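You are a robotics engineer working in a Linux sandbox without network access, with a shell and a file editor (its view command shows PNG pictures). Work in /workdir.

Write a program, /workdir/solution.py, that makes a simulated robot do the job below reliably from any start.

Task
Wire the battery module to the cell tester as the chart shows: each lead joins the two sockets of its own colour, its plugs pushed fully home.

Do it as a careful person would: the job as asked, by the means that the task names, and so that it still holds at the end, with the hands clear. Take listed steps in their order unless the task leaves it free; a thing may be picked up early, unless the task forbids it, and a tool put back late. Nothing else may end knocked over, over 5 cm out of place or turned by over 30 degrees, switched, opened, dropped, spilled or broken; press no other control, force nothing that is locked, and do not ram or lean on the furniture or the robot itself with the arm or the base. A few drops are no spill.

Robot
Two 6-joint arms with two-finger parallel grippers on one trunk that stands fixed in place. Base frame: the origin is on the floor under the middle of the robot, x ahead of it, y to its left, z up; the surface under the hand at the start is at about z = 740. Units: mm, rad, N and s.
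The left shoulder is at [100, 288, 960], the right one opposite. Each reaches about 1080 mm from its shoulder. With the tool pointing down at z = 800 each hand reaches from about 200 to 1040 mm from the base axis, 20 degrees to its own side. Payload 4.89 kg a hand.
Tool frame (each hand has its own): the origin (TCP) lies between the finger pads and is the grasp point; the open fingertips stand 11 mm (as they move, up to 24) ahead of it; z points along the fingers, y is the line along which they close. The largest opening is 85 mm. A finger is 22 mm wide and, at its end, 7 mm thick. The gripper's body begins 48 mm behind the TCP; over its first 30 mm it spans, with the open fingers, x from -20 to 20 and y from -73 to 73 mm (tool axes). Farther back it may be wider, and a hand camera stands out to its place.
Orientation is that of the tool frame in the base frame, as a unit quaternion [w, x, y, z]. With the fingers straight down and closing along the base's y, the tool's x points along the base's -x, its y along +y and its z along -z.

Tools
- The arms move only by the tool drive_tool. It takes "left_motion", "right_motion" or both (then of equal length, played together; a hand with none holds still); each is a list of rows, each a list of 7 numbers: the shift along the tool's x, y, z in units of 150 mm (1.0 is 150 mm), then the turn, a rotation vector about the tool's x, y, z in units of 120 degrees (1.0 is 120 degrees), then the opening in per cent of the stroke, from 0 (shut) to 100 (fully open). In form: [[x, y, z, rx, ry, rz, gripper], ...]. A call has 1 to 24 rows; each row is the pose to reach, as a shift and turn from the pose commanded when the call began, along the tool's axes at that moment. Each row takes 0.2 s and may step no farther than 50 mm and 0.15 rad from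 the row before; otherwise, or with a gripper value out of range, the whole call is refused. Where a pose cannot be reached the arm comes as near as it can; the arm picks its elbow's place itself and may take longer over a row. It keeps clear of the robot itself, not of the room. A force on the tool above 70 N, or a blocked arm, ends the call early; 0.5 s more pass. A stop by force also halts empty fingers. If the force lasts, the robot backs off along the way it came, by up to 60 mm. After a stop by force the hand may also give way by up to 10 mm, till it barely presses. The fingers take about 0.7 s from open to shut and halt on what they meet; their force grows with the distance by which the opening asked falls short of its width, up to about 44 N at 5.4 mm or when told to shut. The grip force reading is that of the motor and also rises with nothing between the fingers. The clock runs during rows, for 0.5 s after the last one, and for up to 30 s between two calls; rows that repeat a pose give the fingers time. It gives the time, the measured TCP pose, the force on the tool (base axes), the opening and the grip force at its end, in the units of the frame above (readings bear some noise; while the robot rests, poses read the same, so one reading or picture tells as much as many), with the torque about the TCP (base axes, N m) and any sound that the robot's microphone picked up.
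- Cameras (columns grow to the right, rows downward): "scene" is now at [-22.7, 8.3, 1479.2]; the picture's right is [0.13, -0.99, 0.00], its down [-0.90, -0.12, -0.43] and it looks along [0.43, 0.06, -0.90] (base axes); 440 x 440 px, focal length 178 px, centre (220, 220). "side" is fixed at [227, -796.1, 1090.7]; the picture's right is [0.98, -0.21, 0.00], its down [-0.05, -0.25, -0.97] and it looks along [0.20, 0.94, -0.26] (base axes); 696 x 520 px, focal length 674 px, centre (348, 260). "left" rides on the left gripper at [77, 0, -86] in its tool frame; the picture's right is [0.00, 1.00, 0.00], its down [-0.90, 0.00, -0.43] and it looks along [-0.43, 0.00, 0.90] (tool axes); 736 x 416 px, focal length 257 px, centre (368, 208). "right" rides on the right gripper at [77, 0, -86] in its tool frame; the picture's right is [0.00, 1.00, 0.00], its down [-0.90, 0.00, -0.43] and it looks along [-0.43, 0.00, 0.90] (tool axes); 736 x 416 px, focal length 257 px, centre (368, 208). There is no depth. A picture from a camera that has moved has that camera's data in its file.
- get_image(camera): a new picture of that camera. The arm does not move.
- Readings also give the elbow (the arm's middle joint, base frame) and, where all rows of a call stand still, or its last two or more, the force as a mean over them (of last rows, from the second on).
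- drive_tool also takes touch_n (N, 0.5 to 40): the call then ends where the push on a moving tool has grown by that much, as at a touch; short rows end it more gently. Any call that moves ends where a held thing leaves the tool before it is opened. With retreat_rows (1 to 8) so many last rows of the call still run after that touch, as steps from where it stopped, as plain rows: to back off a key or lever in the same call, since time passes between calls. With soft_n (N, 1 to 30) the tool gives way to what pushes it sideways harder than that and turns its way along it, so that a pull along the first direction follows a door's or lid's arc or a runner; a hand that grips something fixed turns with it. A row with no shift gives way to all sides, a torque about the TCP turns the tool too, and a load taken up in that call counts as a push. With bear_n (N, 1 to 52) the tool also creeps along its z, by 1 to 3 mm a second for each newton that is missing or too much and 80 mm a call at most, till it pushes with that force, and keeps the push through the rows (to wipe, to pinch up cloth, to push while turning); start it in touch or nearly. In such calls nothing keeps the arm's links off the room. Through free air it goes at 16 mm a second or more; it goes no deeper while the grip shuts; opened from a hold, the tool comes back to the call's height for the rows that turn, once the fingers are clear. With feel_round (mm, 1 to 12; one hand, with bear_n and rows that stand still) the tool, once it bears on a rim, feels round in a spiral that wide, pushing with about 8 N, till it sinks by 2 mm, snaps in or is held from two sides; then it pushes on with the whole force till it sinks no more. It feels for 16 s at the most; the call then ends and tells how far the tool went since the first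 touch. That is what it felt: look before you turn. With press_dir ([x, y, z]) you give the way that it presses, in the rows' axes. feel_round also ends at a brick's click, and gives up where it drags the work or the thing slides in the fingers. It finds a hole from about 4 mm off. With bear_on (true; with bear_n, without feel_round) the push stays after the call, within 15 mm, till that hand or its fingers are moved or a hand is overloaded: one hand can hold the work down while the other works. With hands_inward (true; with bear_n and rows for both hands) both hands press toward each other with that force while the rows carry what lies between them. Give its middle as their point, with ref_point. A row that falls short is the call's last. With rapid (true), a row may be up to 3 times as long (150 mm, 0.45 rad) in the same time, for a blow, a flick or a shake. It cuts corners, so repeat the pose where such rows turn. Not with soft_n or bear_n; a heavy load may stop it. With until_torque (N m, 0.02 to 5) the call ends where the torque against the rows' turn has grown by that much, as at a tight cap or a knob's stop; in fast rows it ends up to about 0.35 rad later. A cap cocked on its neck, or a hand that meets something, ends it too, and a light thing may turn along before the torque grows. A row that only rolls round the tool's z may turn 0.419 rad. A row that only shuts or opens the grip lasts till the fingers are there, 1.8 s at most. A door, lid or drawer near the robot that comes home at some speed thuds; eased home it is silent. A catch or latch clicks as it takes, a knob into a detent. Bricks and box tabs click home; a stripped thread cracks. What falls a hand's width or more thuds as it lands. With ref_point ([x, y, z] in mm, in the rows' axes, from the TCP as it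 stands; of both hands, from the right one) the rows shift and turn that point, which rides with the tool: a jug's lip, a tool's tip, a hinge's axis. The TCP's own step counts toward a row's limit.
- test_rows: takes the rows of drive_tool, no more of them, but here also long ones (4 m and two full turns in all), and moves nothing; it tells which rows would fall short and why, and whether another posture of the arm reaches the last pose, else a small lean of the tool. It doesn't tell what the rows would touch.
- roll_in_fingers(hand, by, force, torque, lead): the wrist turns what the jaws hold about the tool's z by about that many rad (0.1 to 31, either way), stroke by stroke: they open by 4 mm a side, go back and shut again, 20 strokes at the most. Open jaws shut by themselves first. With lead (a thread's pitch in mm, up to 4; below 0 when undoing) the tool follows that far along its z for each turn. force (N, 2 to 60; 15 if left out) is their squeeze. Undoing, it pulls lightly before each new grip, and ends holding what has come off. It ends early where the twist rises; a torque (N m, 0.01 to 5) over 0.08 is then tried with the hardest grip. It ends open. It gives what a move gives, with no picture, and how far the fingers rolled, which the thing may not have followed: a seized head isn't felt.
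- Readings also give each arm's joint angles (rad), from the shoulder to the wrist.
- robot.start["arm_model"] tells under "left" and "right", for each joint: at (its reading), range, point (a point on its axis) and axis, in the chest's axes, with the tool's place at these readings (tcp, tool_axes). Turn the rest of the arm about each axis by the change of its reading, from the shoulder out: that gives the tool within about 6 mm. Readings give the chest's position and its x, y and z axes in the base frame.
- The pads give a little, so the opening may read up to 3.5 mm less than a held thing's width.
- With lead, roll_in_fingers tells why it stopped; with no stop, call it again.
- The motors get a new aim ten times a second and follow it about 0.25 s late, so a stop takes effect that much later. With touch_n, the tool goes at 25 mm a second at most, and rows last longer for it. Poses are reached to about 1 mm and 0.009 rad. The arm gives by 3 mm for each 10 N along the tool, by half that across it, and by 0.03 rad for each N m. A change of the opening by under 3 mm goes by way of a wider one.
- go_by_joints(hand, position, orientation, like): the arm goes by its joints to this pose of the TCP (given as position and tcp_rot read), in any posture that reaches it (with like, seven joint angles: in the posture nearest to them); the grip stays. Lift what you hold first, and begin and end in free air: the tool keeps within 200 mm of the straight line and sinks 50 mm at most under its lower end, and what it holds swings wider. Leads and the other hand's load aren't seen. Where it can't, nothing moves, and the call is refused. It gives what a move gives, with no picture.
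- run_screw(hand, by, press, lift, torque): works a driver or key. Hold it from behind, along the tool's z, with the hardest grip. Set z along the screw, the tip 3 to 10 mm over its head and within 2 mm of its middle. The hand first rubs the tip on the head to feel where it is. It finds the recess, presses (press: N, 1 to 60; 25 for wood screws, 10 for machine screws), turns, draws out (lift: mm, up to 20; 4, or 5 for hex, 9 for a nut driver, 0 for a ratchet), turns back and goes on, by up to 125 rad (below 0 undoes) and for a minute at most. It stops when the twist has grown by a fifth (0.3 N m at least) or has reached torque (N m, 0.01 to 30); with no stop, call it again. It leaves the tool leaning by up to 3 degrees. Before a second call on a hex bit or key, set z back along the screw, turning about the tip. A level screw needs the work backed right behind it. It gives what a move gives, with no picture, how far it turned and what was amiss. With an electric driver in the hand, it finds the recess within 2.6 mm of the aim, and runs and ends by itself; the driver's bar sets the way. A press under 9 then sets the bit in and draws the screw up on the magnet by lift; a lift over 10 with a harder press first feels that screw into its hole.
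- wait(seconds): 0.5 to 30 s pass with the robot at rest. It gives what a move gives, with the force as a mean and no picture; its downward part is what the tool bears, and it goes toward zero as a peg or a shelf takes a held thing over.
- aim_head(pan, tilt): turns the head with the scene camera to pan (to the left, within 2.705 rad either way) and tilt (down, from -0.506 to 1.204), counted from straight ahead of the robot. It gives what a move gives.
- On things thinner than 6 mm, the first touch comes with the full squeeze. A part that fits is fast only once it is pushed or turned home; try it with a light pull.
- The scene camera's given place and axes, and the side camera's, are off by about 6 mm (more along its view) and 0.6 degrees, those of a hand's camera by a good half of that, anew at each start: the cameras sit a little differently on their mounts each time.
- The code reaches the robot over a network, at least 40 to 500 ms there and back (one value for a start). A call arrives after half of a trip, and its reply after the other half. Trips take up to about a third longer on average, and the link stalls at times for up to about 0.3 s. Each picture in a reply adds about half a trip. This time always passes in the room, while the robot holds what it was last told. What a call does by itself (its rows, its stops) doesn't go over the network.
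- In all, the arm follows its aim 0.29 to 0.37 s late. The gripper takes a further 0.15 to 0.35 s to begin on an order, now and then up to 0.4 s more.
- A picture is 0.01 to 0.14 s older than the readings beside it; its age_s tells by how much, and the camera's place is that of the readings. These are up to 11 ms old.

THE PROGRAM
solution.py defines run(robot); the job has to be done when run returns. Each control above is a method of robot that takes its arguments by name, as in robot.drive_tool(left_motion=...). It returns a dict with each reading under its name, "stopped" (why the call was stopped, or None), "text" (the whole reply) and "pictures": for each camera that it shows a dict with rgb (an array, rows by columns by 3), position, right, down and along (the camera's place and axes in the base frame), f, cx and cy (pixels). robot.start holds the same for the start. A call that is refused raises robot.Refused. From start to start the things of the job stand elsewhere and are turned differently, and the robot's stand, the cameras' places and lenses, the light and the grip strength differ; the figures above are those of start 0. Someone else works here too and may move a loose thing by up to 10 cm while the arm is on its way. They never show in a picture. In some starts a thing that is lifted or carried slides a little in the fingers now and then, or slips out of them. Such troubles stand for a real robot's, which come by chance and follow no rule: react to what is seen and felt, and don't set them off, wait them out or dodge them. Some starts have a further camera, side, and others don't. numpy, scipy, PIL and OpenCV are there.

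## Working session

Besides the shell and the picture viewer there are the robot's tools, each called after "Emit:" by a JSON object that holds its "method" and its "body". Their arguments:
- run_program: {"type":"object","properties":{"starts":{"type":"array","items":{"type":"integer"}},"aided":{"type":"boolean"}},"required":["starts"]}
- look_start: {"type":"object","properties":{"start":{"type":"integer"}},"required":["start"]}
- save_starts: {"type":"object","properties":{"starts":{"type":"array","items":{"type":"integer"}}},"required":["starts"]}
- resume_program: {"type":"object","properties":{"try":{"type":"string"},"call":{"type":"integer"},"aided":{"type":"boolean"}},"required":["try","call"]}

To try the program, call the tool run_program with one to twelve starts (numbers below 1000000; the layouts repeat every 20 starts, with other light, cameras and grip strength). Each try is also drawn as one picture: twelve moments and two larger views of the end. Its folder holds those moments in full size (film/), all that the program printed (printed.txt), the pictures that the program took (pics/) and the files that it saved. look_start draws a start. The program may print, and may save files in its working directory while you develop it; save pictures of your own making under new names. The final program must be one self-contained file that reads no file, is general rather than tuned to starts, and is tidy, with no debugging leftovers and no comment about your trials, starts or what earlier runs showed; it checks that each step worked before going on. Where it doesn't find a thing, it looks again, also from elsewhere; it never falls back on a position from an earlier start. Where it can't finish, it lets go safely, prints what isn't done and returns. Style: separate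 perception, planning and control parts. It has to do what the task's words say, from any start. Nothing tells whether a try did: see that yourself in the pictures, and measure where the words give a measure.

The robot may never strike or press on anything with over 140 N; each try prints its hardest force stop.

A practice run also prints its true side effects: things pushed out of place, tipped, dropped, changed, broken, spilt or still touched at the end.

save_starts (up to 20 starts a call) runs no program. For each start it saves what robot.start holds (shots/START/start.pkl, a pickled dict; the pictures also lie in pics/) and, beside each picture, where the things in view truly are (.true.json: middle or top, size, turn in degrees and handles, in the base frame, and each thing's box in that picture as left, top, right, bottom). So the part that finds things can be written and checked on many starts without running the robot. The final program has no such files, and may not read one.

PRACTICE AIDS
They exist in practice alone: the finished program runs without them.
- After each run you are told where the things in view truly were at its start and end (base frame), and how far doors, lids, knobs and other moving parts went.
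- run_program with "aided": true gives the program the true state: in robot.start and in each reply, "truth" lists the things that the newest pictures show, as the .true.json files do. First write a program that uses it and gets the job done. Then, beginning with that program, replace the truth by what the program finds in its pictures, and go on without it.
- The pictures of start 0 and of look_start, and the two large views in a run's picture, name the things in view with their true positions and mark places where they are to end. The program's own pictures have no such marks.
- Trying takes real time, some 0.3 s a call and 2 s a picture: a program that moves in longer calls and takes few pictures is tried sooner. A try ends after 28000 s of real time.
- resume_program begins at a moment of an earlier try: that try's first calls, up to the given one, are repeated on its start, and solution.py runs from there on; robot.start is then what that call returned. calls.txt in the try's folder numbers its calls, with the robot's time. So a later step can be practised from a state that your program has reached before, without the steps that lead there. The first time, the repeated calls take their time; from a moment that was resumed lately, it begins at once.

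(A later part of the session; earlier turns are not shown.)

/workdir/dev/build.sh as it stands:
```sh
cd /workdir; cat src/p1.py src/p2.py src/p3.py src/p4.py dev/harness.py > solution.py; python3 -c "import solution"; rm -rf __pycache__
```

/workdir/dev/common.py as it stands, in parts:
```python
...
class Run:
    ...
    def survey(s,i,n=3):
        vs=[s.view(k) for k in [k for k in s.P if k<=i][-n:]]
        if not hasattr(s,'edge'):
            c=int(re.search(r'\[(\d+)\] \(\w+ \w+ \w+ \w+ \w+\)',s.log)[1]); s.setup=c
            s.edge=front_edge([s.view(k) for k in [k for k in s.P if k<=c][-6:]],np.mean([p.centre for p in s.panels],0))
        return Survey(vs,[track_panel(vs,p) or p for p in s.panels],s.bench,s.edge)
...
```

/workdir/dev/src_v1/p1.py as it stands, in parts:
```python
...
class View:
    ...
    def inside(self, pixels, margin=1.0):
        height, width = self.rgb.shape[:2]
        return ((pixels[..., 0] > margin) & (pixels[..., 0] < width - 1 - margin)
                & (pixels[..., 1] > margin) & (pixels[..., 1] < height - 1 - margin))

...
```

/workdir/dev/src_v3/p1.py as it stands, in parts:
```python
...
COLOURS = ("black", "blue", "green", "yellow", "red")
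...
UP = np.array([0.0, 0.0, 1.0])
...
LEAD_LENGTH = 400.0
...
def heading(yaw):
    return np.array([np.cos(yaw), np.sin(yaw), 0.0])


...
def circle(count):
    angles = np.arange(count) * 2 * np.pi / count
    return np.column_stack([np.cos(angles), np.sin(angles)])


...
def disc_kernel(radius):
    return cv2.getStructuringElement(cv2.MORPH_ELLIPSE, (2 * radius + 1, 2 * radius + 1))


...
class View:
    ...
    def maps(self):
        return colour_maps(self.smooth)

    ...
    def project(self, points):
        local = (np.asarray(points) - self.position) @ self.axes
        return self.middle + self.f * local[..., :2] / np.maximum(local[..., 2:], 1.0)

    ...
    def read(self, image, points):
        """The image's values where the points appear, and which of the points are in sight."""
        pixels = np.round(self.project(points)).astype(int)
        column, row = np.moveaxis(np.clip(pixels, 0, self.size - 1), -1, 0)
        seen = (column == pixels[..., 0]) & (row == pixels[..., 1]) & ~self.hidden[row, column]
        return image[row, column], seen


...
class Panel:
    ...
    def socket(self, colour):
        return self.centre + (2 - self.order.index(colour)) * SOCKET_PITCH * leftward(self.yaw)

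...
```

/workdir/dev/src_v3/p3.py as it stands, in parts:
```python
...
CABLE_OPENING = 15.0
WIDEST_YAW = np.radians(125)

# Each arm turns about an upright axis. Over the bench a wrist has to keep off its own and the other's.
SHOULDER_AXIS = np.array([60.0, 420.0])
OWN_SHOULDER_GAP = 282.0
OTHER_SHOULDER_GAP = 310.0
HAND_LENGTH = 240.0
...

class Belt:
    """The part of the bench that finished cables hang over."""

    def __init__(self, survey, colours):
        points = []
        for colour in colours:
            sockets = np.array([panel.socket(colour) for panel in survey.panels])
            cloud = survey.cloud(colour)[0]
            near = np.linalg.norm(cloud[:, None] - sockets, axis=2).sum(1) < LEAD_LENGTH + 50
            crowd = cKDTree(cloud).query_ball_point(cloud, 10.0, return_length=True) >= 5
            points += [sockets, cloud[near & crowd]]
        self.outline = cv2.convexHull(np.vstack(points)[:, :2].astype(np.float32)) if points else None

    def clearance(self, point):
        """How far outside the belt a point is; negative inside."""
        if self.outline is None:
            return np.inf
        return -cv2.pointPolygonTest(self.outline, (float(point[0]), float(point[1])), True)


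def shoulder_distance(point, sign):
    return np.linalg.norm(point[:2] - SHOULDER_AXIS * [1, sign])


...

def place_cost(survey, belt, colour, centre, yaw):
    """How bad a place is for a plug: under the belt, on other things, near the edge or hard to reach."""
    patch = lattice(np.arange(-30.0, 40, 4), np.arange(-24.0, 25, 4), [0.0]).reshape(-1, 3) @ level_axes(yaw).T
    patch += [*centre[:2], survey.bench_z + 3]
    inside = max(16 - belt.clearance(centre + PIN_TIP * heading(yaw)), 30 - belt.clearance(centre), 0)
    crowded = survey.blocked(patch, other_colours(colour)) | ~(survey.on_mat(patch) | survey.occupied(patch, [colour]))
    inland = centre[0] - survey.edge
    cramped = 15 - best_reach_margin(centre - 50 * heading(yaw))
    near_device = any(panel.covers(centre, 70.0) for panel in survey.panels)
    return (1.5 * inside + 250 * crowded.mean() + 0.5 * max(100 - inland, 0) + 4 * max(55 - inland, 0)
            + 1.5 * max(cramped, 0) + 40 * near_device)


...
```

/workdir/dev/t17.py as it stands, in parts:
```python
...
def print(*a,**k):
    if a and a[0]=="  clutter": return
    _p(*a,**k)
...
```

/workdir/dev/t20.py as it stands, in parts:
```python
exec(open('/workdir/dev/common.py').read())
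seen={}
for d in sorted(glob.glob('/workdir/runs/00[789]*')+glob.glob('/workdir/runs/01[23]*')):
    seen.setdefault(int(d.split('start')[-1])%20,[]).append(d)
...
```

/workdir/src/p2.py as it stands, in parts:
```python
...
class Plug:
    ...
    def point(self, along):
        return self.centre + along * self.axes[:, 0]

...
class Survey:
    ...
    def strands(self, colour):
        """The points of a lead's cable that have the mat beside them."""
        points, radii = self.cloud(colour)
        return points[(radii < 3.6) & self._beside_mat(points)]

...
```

View /workdir/dev/a.png

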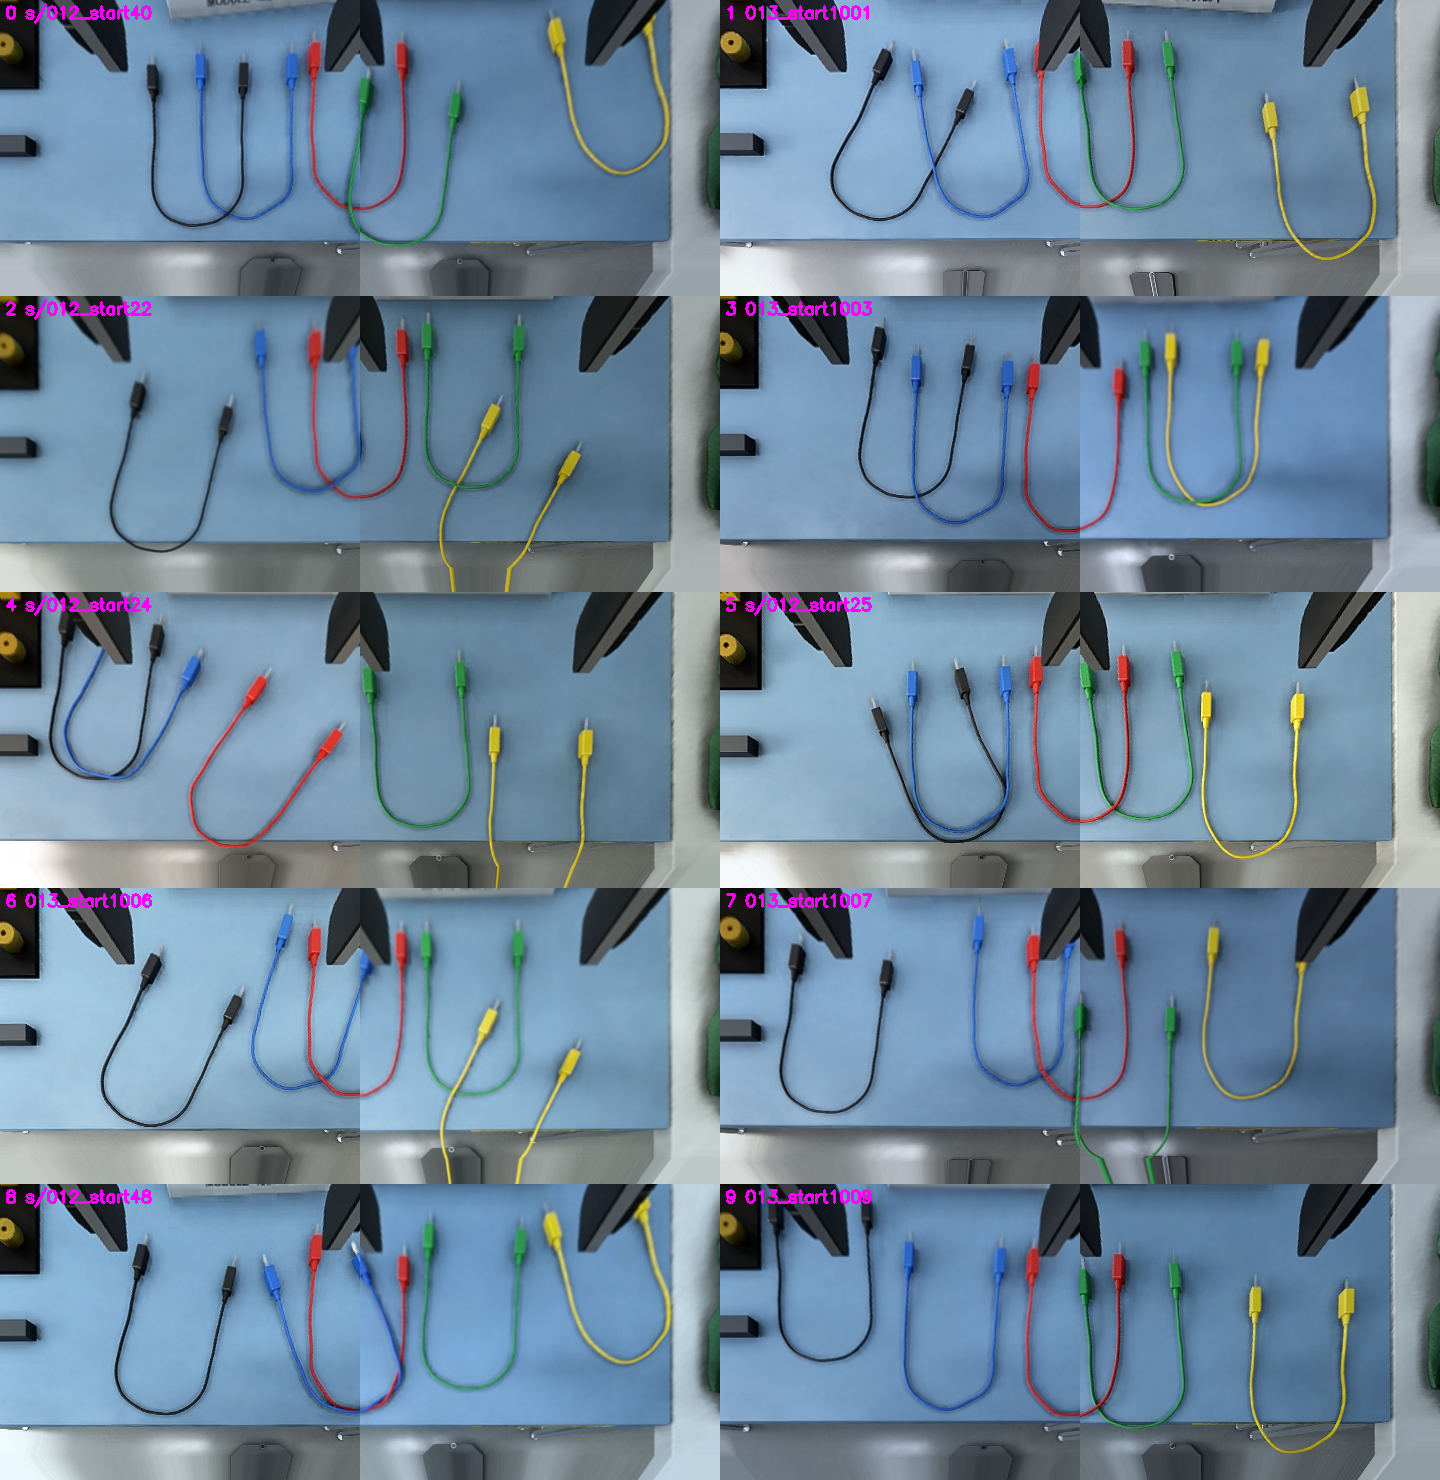

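View /workdir/dev/b.png

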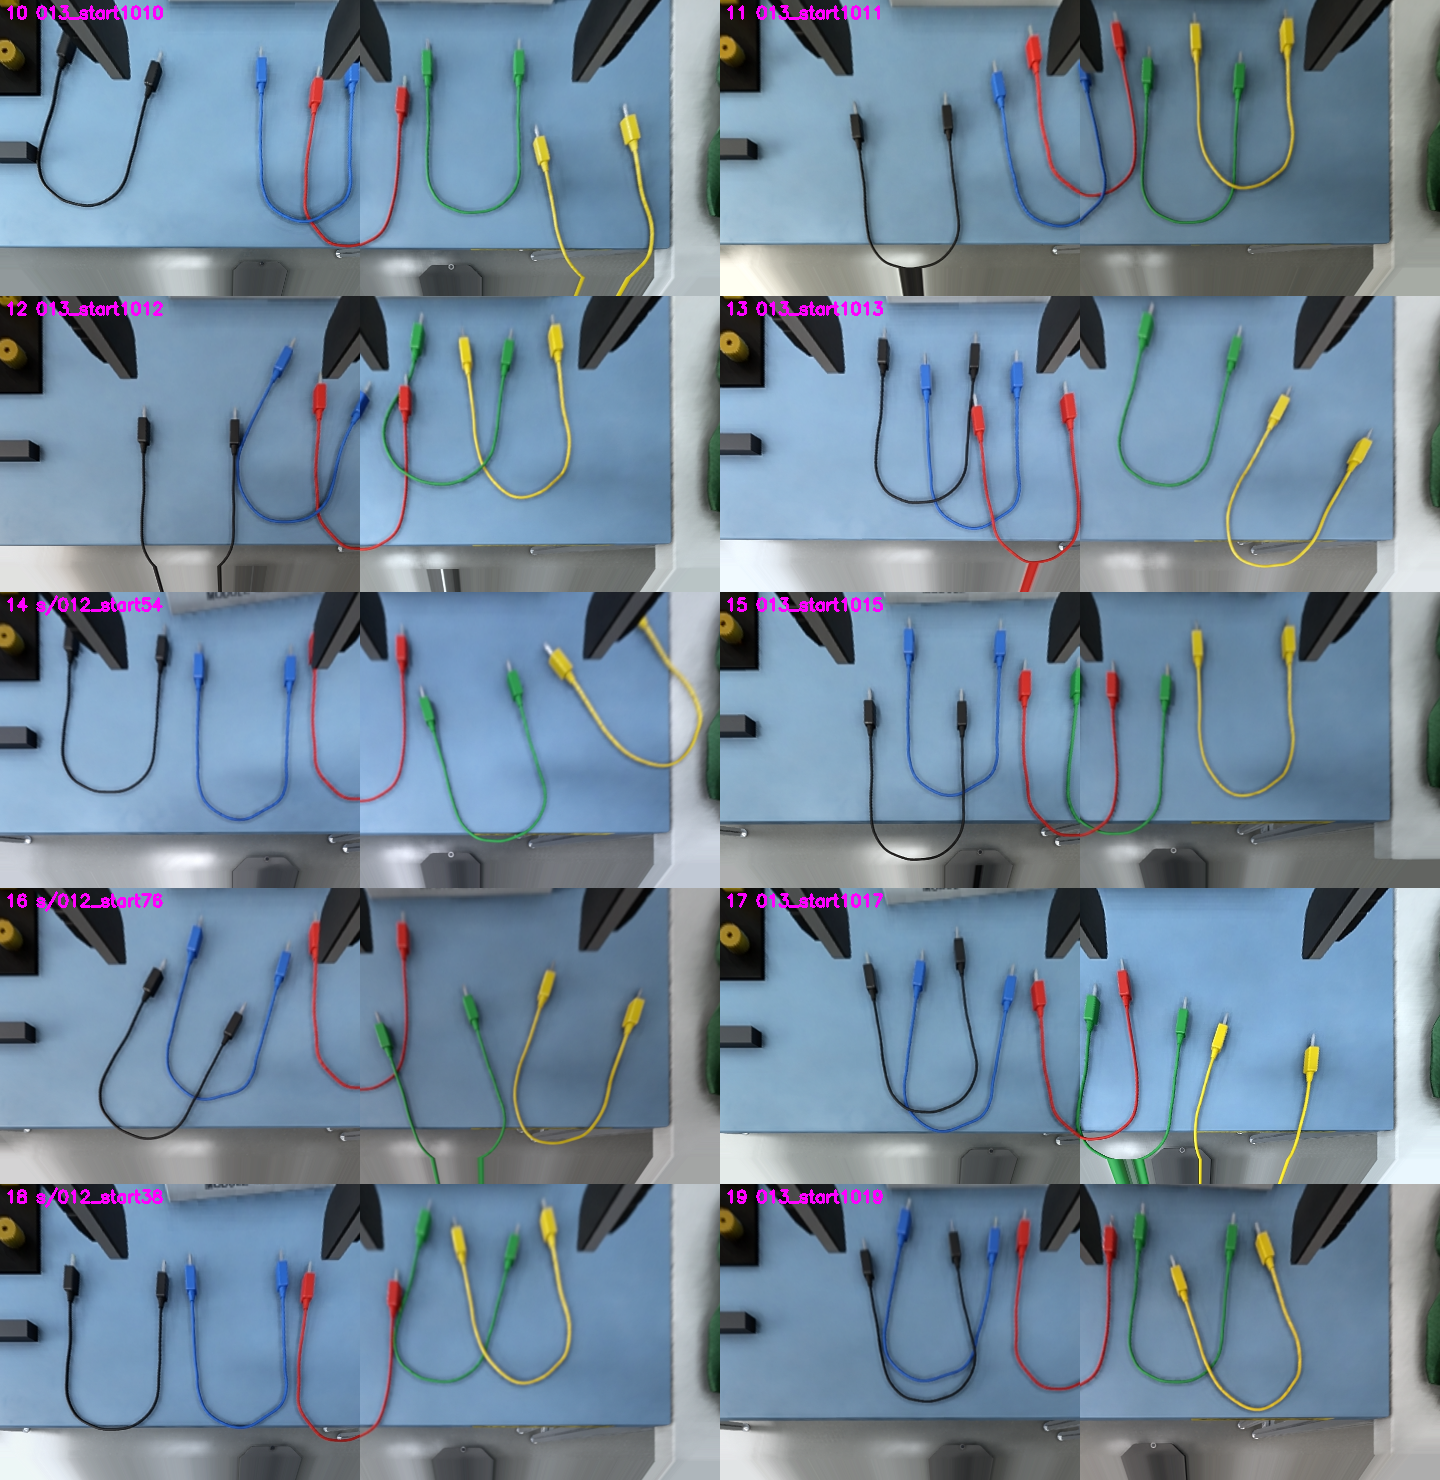

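```bash
cd /workdir; cat > dev/t21.py <<'E'
exec(open('/workdir/dev/common.py').read())
ds=sorted(glob.glob('/workdir/runs/00[789]*')+glob.glob('/workdir/runs/01[23]*'),key=lambda d:int(d.split('start')[-1])%20)[int(sys.argv[1])::2]
import pickle
D={}
def shown(S,a,b,pts):
    # at places where both pass: which colour the views show
    pts=pts*[1,1,0]+[0,0,S.bench_z+4]
    return [np.mean([np.mean(v.read(v.maps[c],pts)[0]) for v in S.views]) for c in (a,b)]
def broken(S,a,b,pts):
    tot=0
    for v in S.views:
        m=(v.maps[b]>0.4).astype(np.uint8)
        gap=(cv2.morphologyEx(m,cv2.MORPH_CLOSE,disc_kernel(6))>m)&(v.maps['mat']<0.5)&(v.maps[a]>v.maps[b])&~v.hidden
        near=np.zeros(m.shape,np.uint8)
        for p in v.project(pts): cv2.circle(near,tuple(np.round(p).astype(int).tolist()),8,1,-1)
        tot+=(gap&(near>0)).sum()
    return tot
for d in ds:
    R=Run(d); R.survey(200); c=[k for k in R.P if k<=R.setup]; Ss=[R.survey(c[-1]),R.survey(c[-4])]; out=[]
    Ss.sort(key=lambda S:-S.views[2].position[1]); m=np.mean([p.centre for p in R.panels],0)
    for u,l in itertools.combinations(COLOURS,2):
        for k,S in enumerate(Ss):
            a,b=S.strands(u),S.strands(l)
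            if not len(a) or not len(b): continue
            ag,bg=cKDTree(b[:,:2]).query(a[:,:2])[0],cKDTree(a[:,:2]).query(b[:,:2])[0]
            A,B=a[ag<14],b[bg<14]
            if ag.min()<7 and min(len(A),len(B))>10 and (A[:,1].mean()>m[1])==(k==0):
                P=np.vstack([a[ag<ag.min()+3],b[bg<bg.min()+3]])
                out.append(f"{u}/{l} gap {ag.min():.1f} n{len(A)} med {np.median(A[:,2])-np.median(B[:,2]):.1f} occ {broken(S,u,l,P)}:{broken(S,l,u,P)}")
    print(int(d.split('start')[-1])%20,d.split('/')[-1].replace('_start','.'),' | '.join(out),flush=True)
E
(python3 dev/t21.py 0 > dev/o0.txt & python3 dev/t21.py 1 > dev/o1.txt; wait); sort -n dev/o0.txt dev/o1.txt
```

```text
0 012.40 black/blue gap 1.0 n77 med 2.9 occ 32:10 | green/red gap 0.2 n85 med 3.6 occ 14:0
1 007.1 black/blue gap 2.2 n64 med -2.1 occ 0:4 | green/red gap 0.3 n89 med 3.1 occ 15:0
1 013.1001 black/blue gap 2.4 n88 med -2.8 occ 0:0 | green/red gap 0.5 n86 med 3.4 occ 20:0
2 007.2 blue/red gap 1.2 n73 med 2.9 occ 11:0 | green/yellow gap 1.4 n72 med 2.2 occ 10:7
2 012.22 blue/red gap 0.7 n61 med 3.5 occ 0:0 | green/yellow gap 1.8 n65 med 1.8 occ 20:7
3 013.1003 black/blue gap 1.4 n51 med -2.5 occ 0:27 | green/yellow gap 1.9 n195 med 2.2 occ 9:1
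4 007.4 black/blue gap 0.9 n364 med 0.2 occ 0:0
4 012.24 black/blue gap 1.0 n314 med 0.5 occ 0:9
5 007.5 black/blue gap 0.6 n295 med -0.8 occ 0:0 | green/red gap 0.4 n67 med -2.6 occ 0:37
5 012.25 black/blue gap 0.3 n323 med -1.3 occ 0:0 | green/yellow gap 1.4 n44 med 0.4 occ 0:18 | green/red gap 0.5 n74 med -2.8 occ 0:30
6 007.6 blue/red gap 0.5 n63 med -3.6 occ 0:43 | green/yellow gap 0.7 n71 med -2.2 occ 0:57
6 013.1006 blue/red gap 0.2 n66 med -3.1 occ 0:46 | green/yellow gap 1.9 n53 med -0.9 occ 0:49
7 007.7 black/green gap 3.7 n11 med -1.5 occ 0:6 | blue/red gap 0.5 n115 med -1.2 occ 0:50 | green/red gap 0.5 n54 med 1.6 occ 22:0
7 012.27 blue/red gap 0.5 n61 med -2.6 occ 0:54 | green/red gap 0.3 n81 med 4.3 occ 18:0
7 013.1007 blue/red gap 0.3 n109 med -2.3 occ 0:49 | green/red gap 0.2 n76 med 3.0 occ 19:0
8 008.8 blue/red gap 0.2 n581 med 1.6 occ 0:0 | blue/red gap 0.1 n416 med 2.2 occ 0:0
8 012.48 blue/red gap 0.0 n616 med 1.0 occ 0:8 | blue/red gap 0.0 n430 med 2.3 occ 0:0
9 008.9 green/red gap 0.3 n59 med -2.9 occ 0:16
9 009.29 black/green gap 0.3 n19 med 1.1 occ 0:3 | black/red gap 0.8 n14 med -3.9 occ 0:0 | green/red gap 0.6 n57 med -2.5 occ 0:15
9 013.1009 green/red gap 0.1 n56 med -3.3 occ 0:30
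10 008.10 blue/red gap 1.3 n69 med 3.5 occ 6:0
10 013.1010 blue/red gap 1.0 n126 med 3.3 occ 11:0
11 008.31 blue/red gap 0.7 n81 med 1.5 occ 1:0 | green/yellow gap 1.1 n47 med -2.6 occ 0:25 | green/red gap 1.2 n118 med 0.6 occ 0:0
11 009.51 blue/red gap 0.2 n94 med 2.9 occ 2:0 | green/yellow gap 1.0 n49 med -3.0 occ 0:46 | green/red gap 1.5 n113 med 0.0 occ 0:0
11 013.1011 blue/red gap 0.3 n106 med 3.6 occ 2:0 | green/yellow gap 0.6 n56 med -1.0 occ 0:37
12 008.12 black/blue gap 1.2 n79 med 0.4 occ 0:0 | blue/red gap 0.5 n111 med 2.8 occ 2:0 | green/yellow gap 1.4 n157 med 2.7 occ 12:16 | green/red gap 0.9 n109 med 3.5 occ 5:0
12 009.32 black/blue gap 2.0 n96 med -0.1 occ 0:0 | blue/red gap 0.7 n101 med 2.3 occ 0:0 | green/yellow gap 1.2 n88 med 2.6 occ 9:7 | green/red gap 2.0 n128 med 3.5 occ 5:0
12 013.1012 black/blue gap 2.2 n90 med 0.5 occ 0:0 | blue/red gap 0.2 n152 med 1.5 occ 6:0 | green/yellow gap 1.1 n155 med 3.9 occ 22:18 | green/red gap 0.8 n105 med 1.4 occ 0:0
13 008.13 black/blue gap 0.8 n72 med 2.8 occ 21:12 | black/red gap 0.8 n26 med 2.9 occ 0:0 | blue/red gap 2.7 n66 med -1.9 occ 0:36
13 009.33 black/blue gap 0.9 n64 med 3.4 occ 20:13 | black/red gap 3.4 n39 med -0.2 occ 0:0 | blue/red gap 0.7 n81 med -3.1 occ 0:44
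13 012.53 black/blue gap 1.4 n74 med 1.4 occ 20:17 | black/red gap 2.5 n30 med 3.1 occ 0:0 | blue/red gap 0.6 n66 med -3.5 occ 0:41
13 013.1013 black/blue gap 0.7 n64 med 2.3 occ 18:14 | black/red gap 3.7 n36 med 0.8 occ 0:0 | blue/red gap 1.7 n64 med -1.7 occ 0:34
14 008.34 black/green gap 2.9 n31 med -0.1 occ 6:4
14 012.54 
15 008.15 black/blue gap 1.1 n46 med 2.7 occ 27:8
15 009.35 black/blue gap 1.4 n38 med 2.0 occ 12:5
15 012.75 black/blue gap 1.0 n40 med 1.0 occ 13:7
15 013.1015 black/blue gap 0.7 n49 med 2.2 occ 20:5
16 008.36 black/blue gap 1.4 n77 med 3.1 occ 10:15 | black/green gap 0.4 n15 med 1.2 occ 0:4 | green/red gap 0.7 n70 med 3.6 occ 4:0
16 009.56 black/blue gap 0.6 n83 med 2.3 occ 27:6 | green/red gap 0.7 n72 med 2.9 occ 0:0
16 012.76 black/blue gap 1.3 n77 med 2.5 occ 22:3 | green/red gap 0.4 n65 med 2.0 occ 2:0
17 008.17 black/blue gap 0.5 n112 med 2.5 occ 27:9
17 009.37 black/blue gap 0.6 n106 med 2.2 occ 26:12
17 013.1017 black/blue gap 0.4 n106 med 2.3 occ 23:8
18 008.18 green/yellow gap 0.5 n180 med -3.0 occ 0:35 | green/red gap 0.3 n136 med -2.5 occ 0:0
18 012.38 green/yellow gap 0.3 n140 med -2.6 occ 0:0 | green/red gap 0.4 n95 med -2.4 occ 0:0
19 008.19 black/blue gap 0.5 n255 med 1.1 occ 6:0 | green/yellow gap 1.7 n70 med -3.1 occ 0:46
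19 009.39 black/blue gap 3.2 n185 med 0.6 occ 7:0 | green/yellow gap 0.7 n65 med -2.2 occ 0:47
19 012.59 black/blue gap 1.7 n226 med 0.1 occ 15:7 | green/yellow gap 1.6 n67 med -2.3 occ 0:43
19 013.1019 black/blue gap 1.3 n232 med 1.5 occ 15:0 | green/yellow gap 2.4 n64 med -1.5 occ 0:45
```

```bash
cd /workdir; cp -r src dev/src_v4; python3 - <<'E'
import re
p=open('src/p3.py').read()
old=p[p.index('class Belt:'):p.index('def shoulder_distance')]
new='''class Belt:
    """The part of the bench that finished cables hang over."""

    def __init__(self, survey, colours):
        self.outlines = []
        inward = heading(np.mean([panel.yaw for panel in survey.panels]))
        for colour in colours:
            sockets = np.array([panel.socket(colour) for panel in survey.panels])
            least = sockets.mean(0) + circle(16)[:9] @ [(sockets[0] - sockets[1]) / 2, -LEAST_SAG * inward]
            cloud = survey.cloud(colour)[0]
            near = np.linalg.norm(cloud[:, None] - sockets, axis=2).sum(1) < LEAD_LENGTH + 50
            crowd = cKDTree(cloud).query_ball_point(cloud, 10.0, return_length=True) >= 5
            self.outlines.append(cv2.convexHull(np.vstack([least, cloud[near & crowd]])[:, :2].astype(np.float32)))

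    def clearance(self, point):
        """How far outside the belt a point is; negative inside."""
        return min((-cv2.pointPolygonTest(outline, (float(point[0]), float(point[1])), True)
                    for outline in self.outlines), default=np.inf)


'''
p=p.replace(old,new)
p=p.replace('''WIDEST_YAW = np.radians(125)
''','''WIDEST_YAW = np.radians(125)

# How far a wired lead hangs out from the devices at least, and how far from its socket a half-wired one ends.
LEAST_SAG = 105.0
TRAILING_LENGTH = 335.0
''')
p=p.replace('''def place_cost(''','''def trailed(centre, socket):
    """Where a lying plug is dragged to when the lead's other plug is taken to a socket."""
    away = (centre - socket) * (1 - UP)
    return centre - away * max(1 - TRAILING_LENGTH / np.linalg.norm(away), 0)


def place_cost(''')
open('src/p3.py','w').write(p)
E
cat > dev/t22.py <<'E'
exec(open('/workdir/dev/common.py').read())
ds=sorted(glob.glob('/workdir/runs/009*')+glob.glob('/workdir/runs/01[23]*'))[int(sys.argv[1])::2]
def plugs(l): return [np.array(x.split(),float) for x in re.findall(r'\(([^)]*)\)',l)]
for d in ds:
    R=Run(d); L=R.log.split('\n'); done=[]
    for k,l in enumerate(L):
        m=re.match(r'\[(\d+)\] ends (\w+)',l)
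        if not m: continue
        c=m[2]; P=plugs(l)
        nxt=next((j for j in range(k+1,len(L)) if ' ends ' in L[j]),None)
        if nxt is None or len(P)<2 or not any('  push' in x for x in L[k:nxt]) or f'ends {c}' not in L[nxt] or c in done: continue
        Q=plugs(L[nxt]); pk=plugs(next(x for x in L[k:] if ' pick ' in x))[0]
        if not Q: continue
        P=sorted(P[:2],key=lambda p:-p[1]); i=int(np.linalg.norm(P[1][:2]-pk)<np.linalg.norm(P[0][:2]-pk)); sock=R.panels[i].socket(c); p=P[1-i]
        S=R.survey(int(m[1])); B=Belt(S,done); t=trailed(p[:3],sock)
        n2=next((j for j in range(nxt+1,len(L)) if ' ends ' in L[j]),len(L))
        ok=not any(' pull ' in x for x in L[nxt:n2])
        if done: print(f"{B.clearance(t):.0f} before {B.clearance(p[:3]):.0f} actual {B.clearance(Q[0][:3]):.0f} r {np.linalg.norm((Q[0][:3]-sock)[:2]):.0f} err {(Q[0][:2]-t[:2]).round()} yaw {Q[0][3]} {'' if ok else 'PULL'} {d.split('/')[-1]} {c} after {','.join(x[:3] for x in done)}",flush=True)
        done.append(c)
E
(python3 dev/t22.py 0 > dev/o0.txt & python3 dev/t22.py 1 > dev/o1.txt; wait); sort -n dev/o0.txt dev/o1.txt | awk '$1<45 || /PULL/'; cat dev/o0.txt dev/o1.txt | wc -l
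```

```text
-21 before 20 actual -18 r 331 err [-26.  -9.] yaw 1.0 PULL 012_start75 blue after gre,bla
-3 before 17 actual 2 r 336 err [-10.  -2.] yaw 1.1 PULL 013_start1019 blue after yel,gre,bla
2 before 19 actual 5 r 335 err [-6. -3.] yaw 1.2 PULL 009_start37 blue after gre,bla
2 before 63 actual 24 r 357 err [-8. 21.] yaw 1.3 PULL 013_start1015 blue after gre,bla
4 before 19 actual 4 r 332 err [-6. -6.] yaw 1.2 PULL 013_start1017 blue after gre,bla
16 before 44 actual 19 r 334 err [-12.  -5.] yaw 1.2 PULL 009_start56 blue after gre,bla
21 before 46 actual 48 r 360 err [-21.  16.] yaw 1.3  013_start1013 blue after gre,bla
21 before 48 actual 48 r 361 err [-19.  19.] yaw 1.3  012_start53 blue after gre,bla
21 before 51 actual 26 r 337 err [-10.  -2.] yaw 1.3  012_start76 blue after gre,bla
25 before 59 actual 60 r 369 err [-26.  24.] yaw 1.3  009_start33 blue after bla
29 before 71 actual 45 r 350 err [-11. -12.] yaw -1.4  013_start1006 green after blu,yel
30 before 42 actual 35 r 339 err [-5.  2.] yaw 1.3  012_start40 blue after gre,bla
34 before 42 actual 25 r 325 err [4. 9.] yaw -1.2  013_start1011 green after blu,yel
35 before 35 actual 40 r 181 err [  3. -22.] yaw -0.72  012_start24 red after gre,yel,blu,bla
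40 before 40 actual 26 r 248 err [13. -7.] yaw 0.87  009_start33 red after bla,blu,gre,yel
40 before 40 actual 29 r 205 err [12. -8.] yaw -0.66  012_start27 red after gre,blu,yel,bla
40 before 40 actual 32 r 323 err [ 3. 10.] yaw -1.2  009_start39 green after yel
56 before 56 actual 56 r 303 err [0. 0.] yaw -0.54 PULL 009_start32 green after blu
107 before 130 actual 91 r 299 err [-15. -60.] yaw -1.8 PULL 012_start27 blue after gre
124
```

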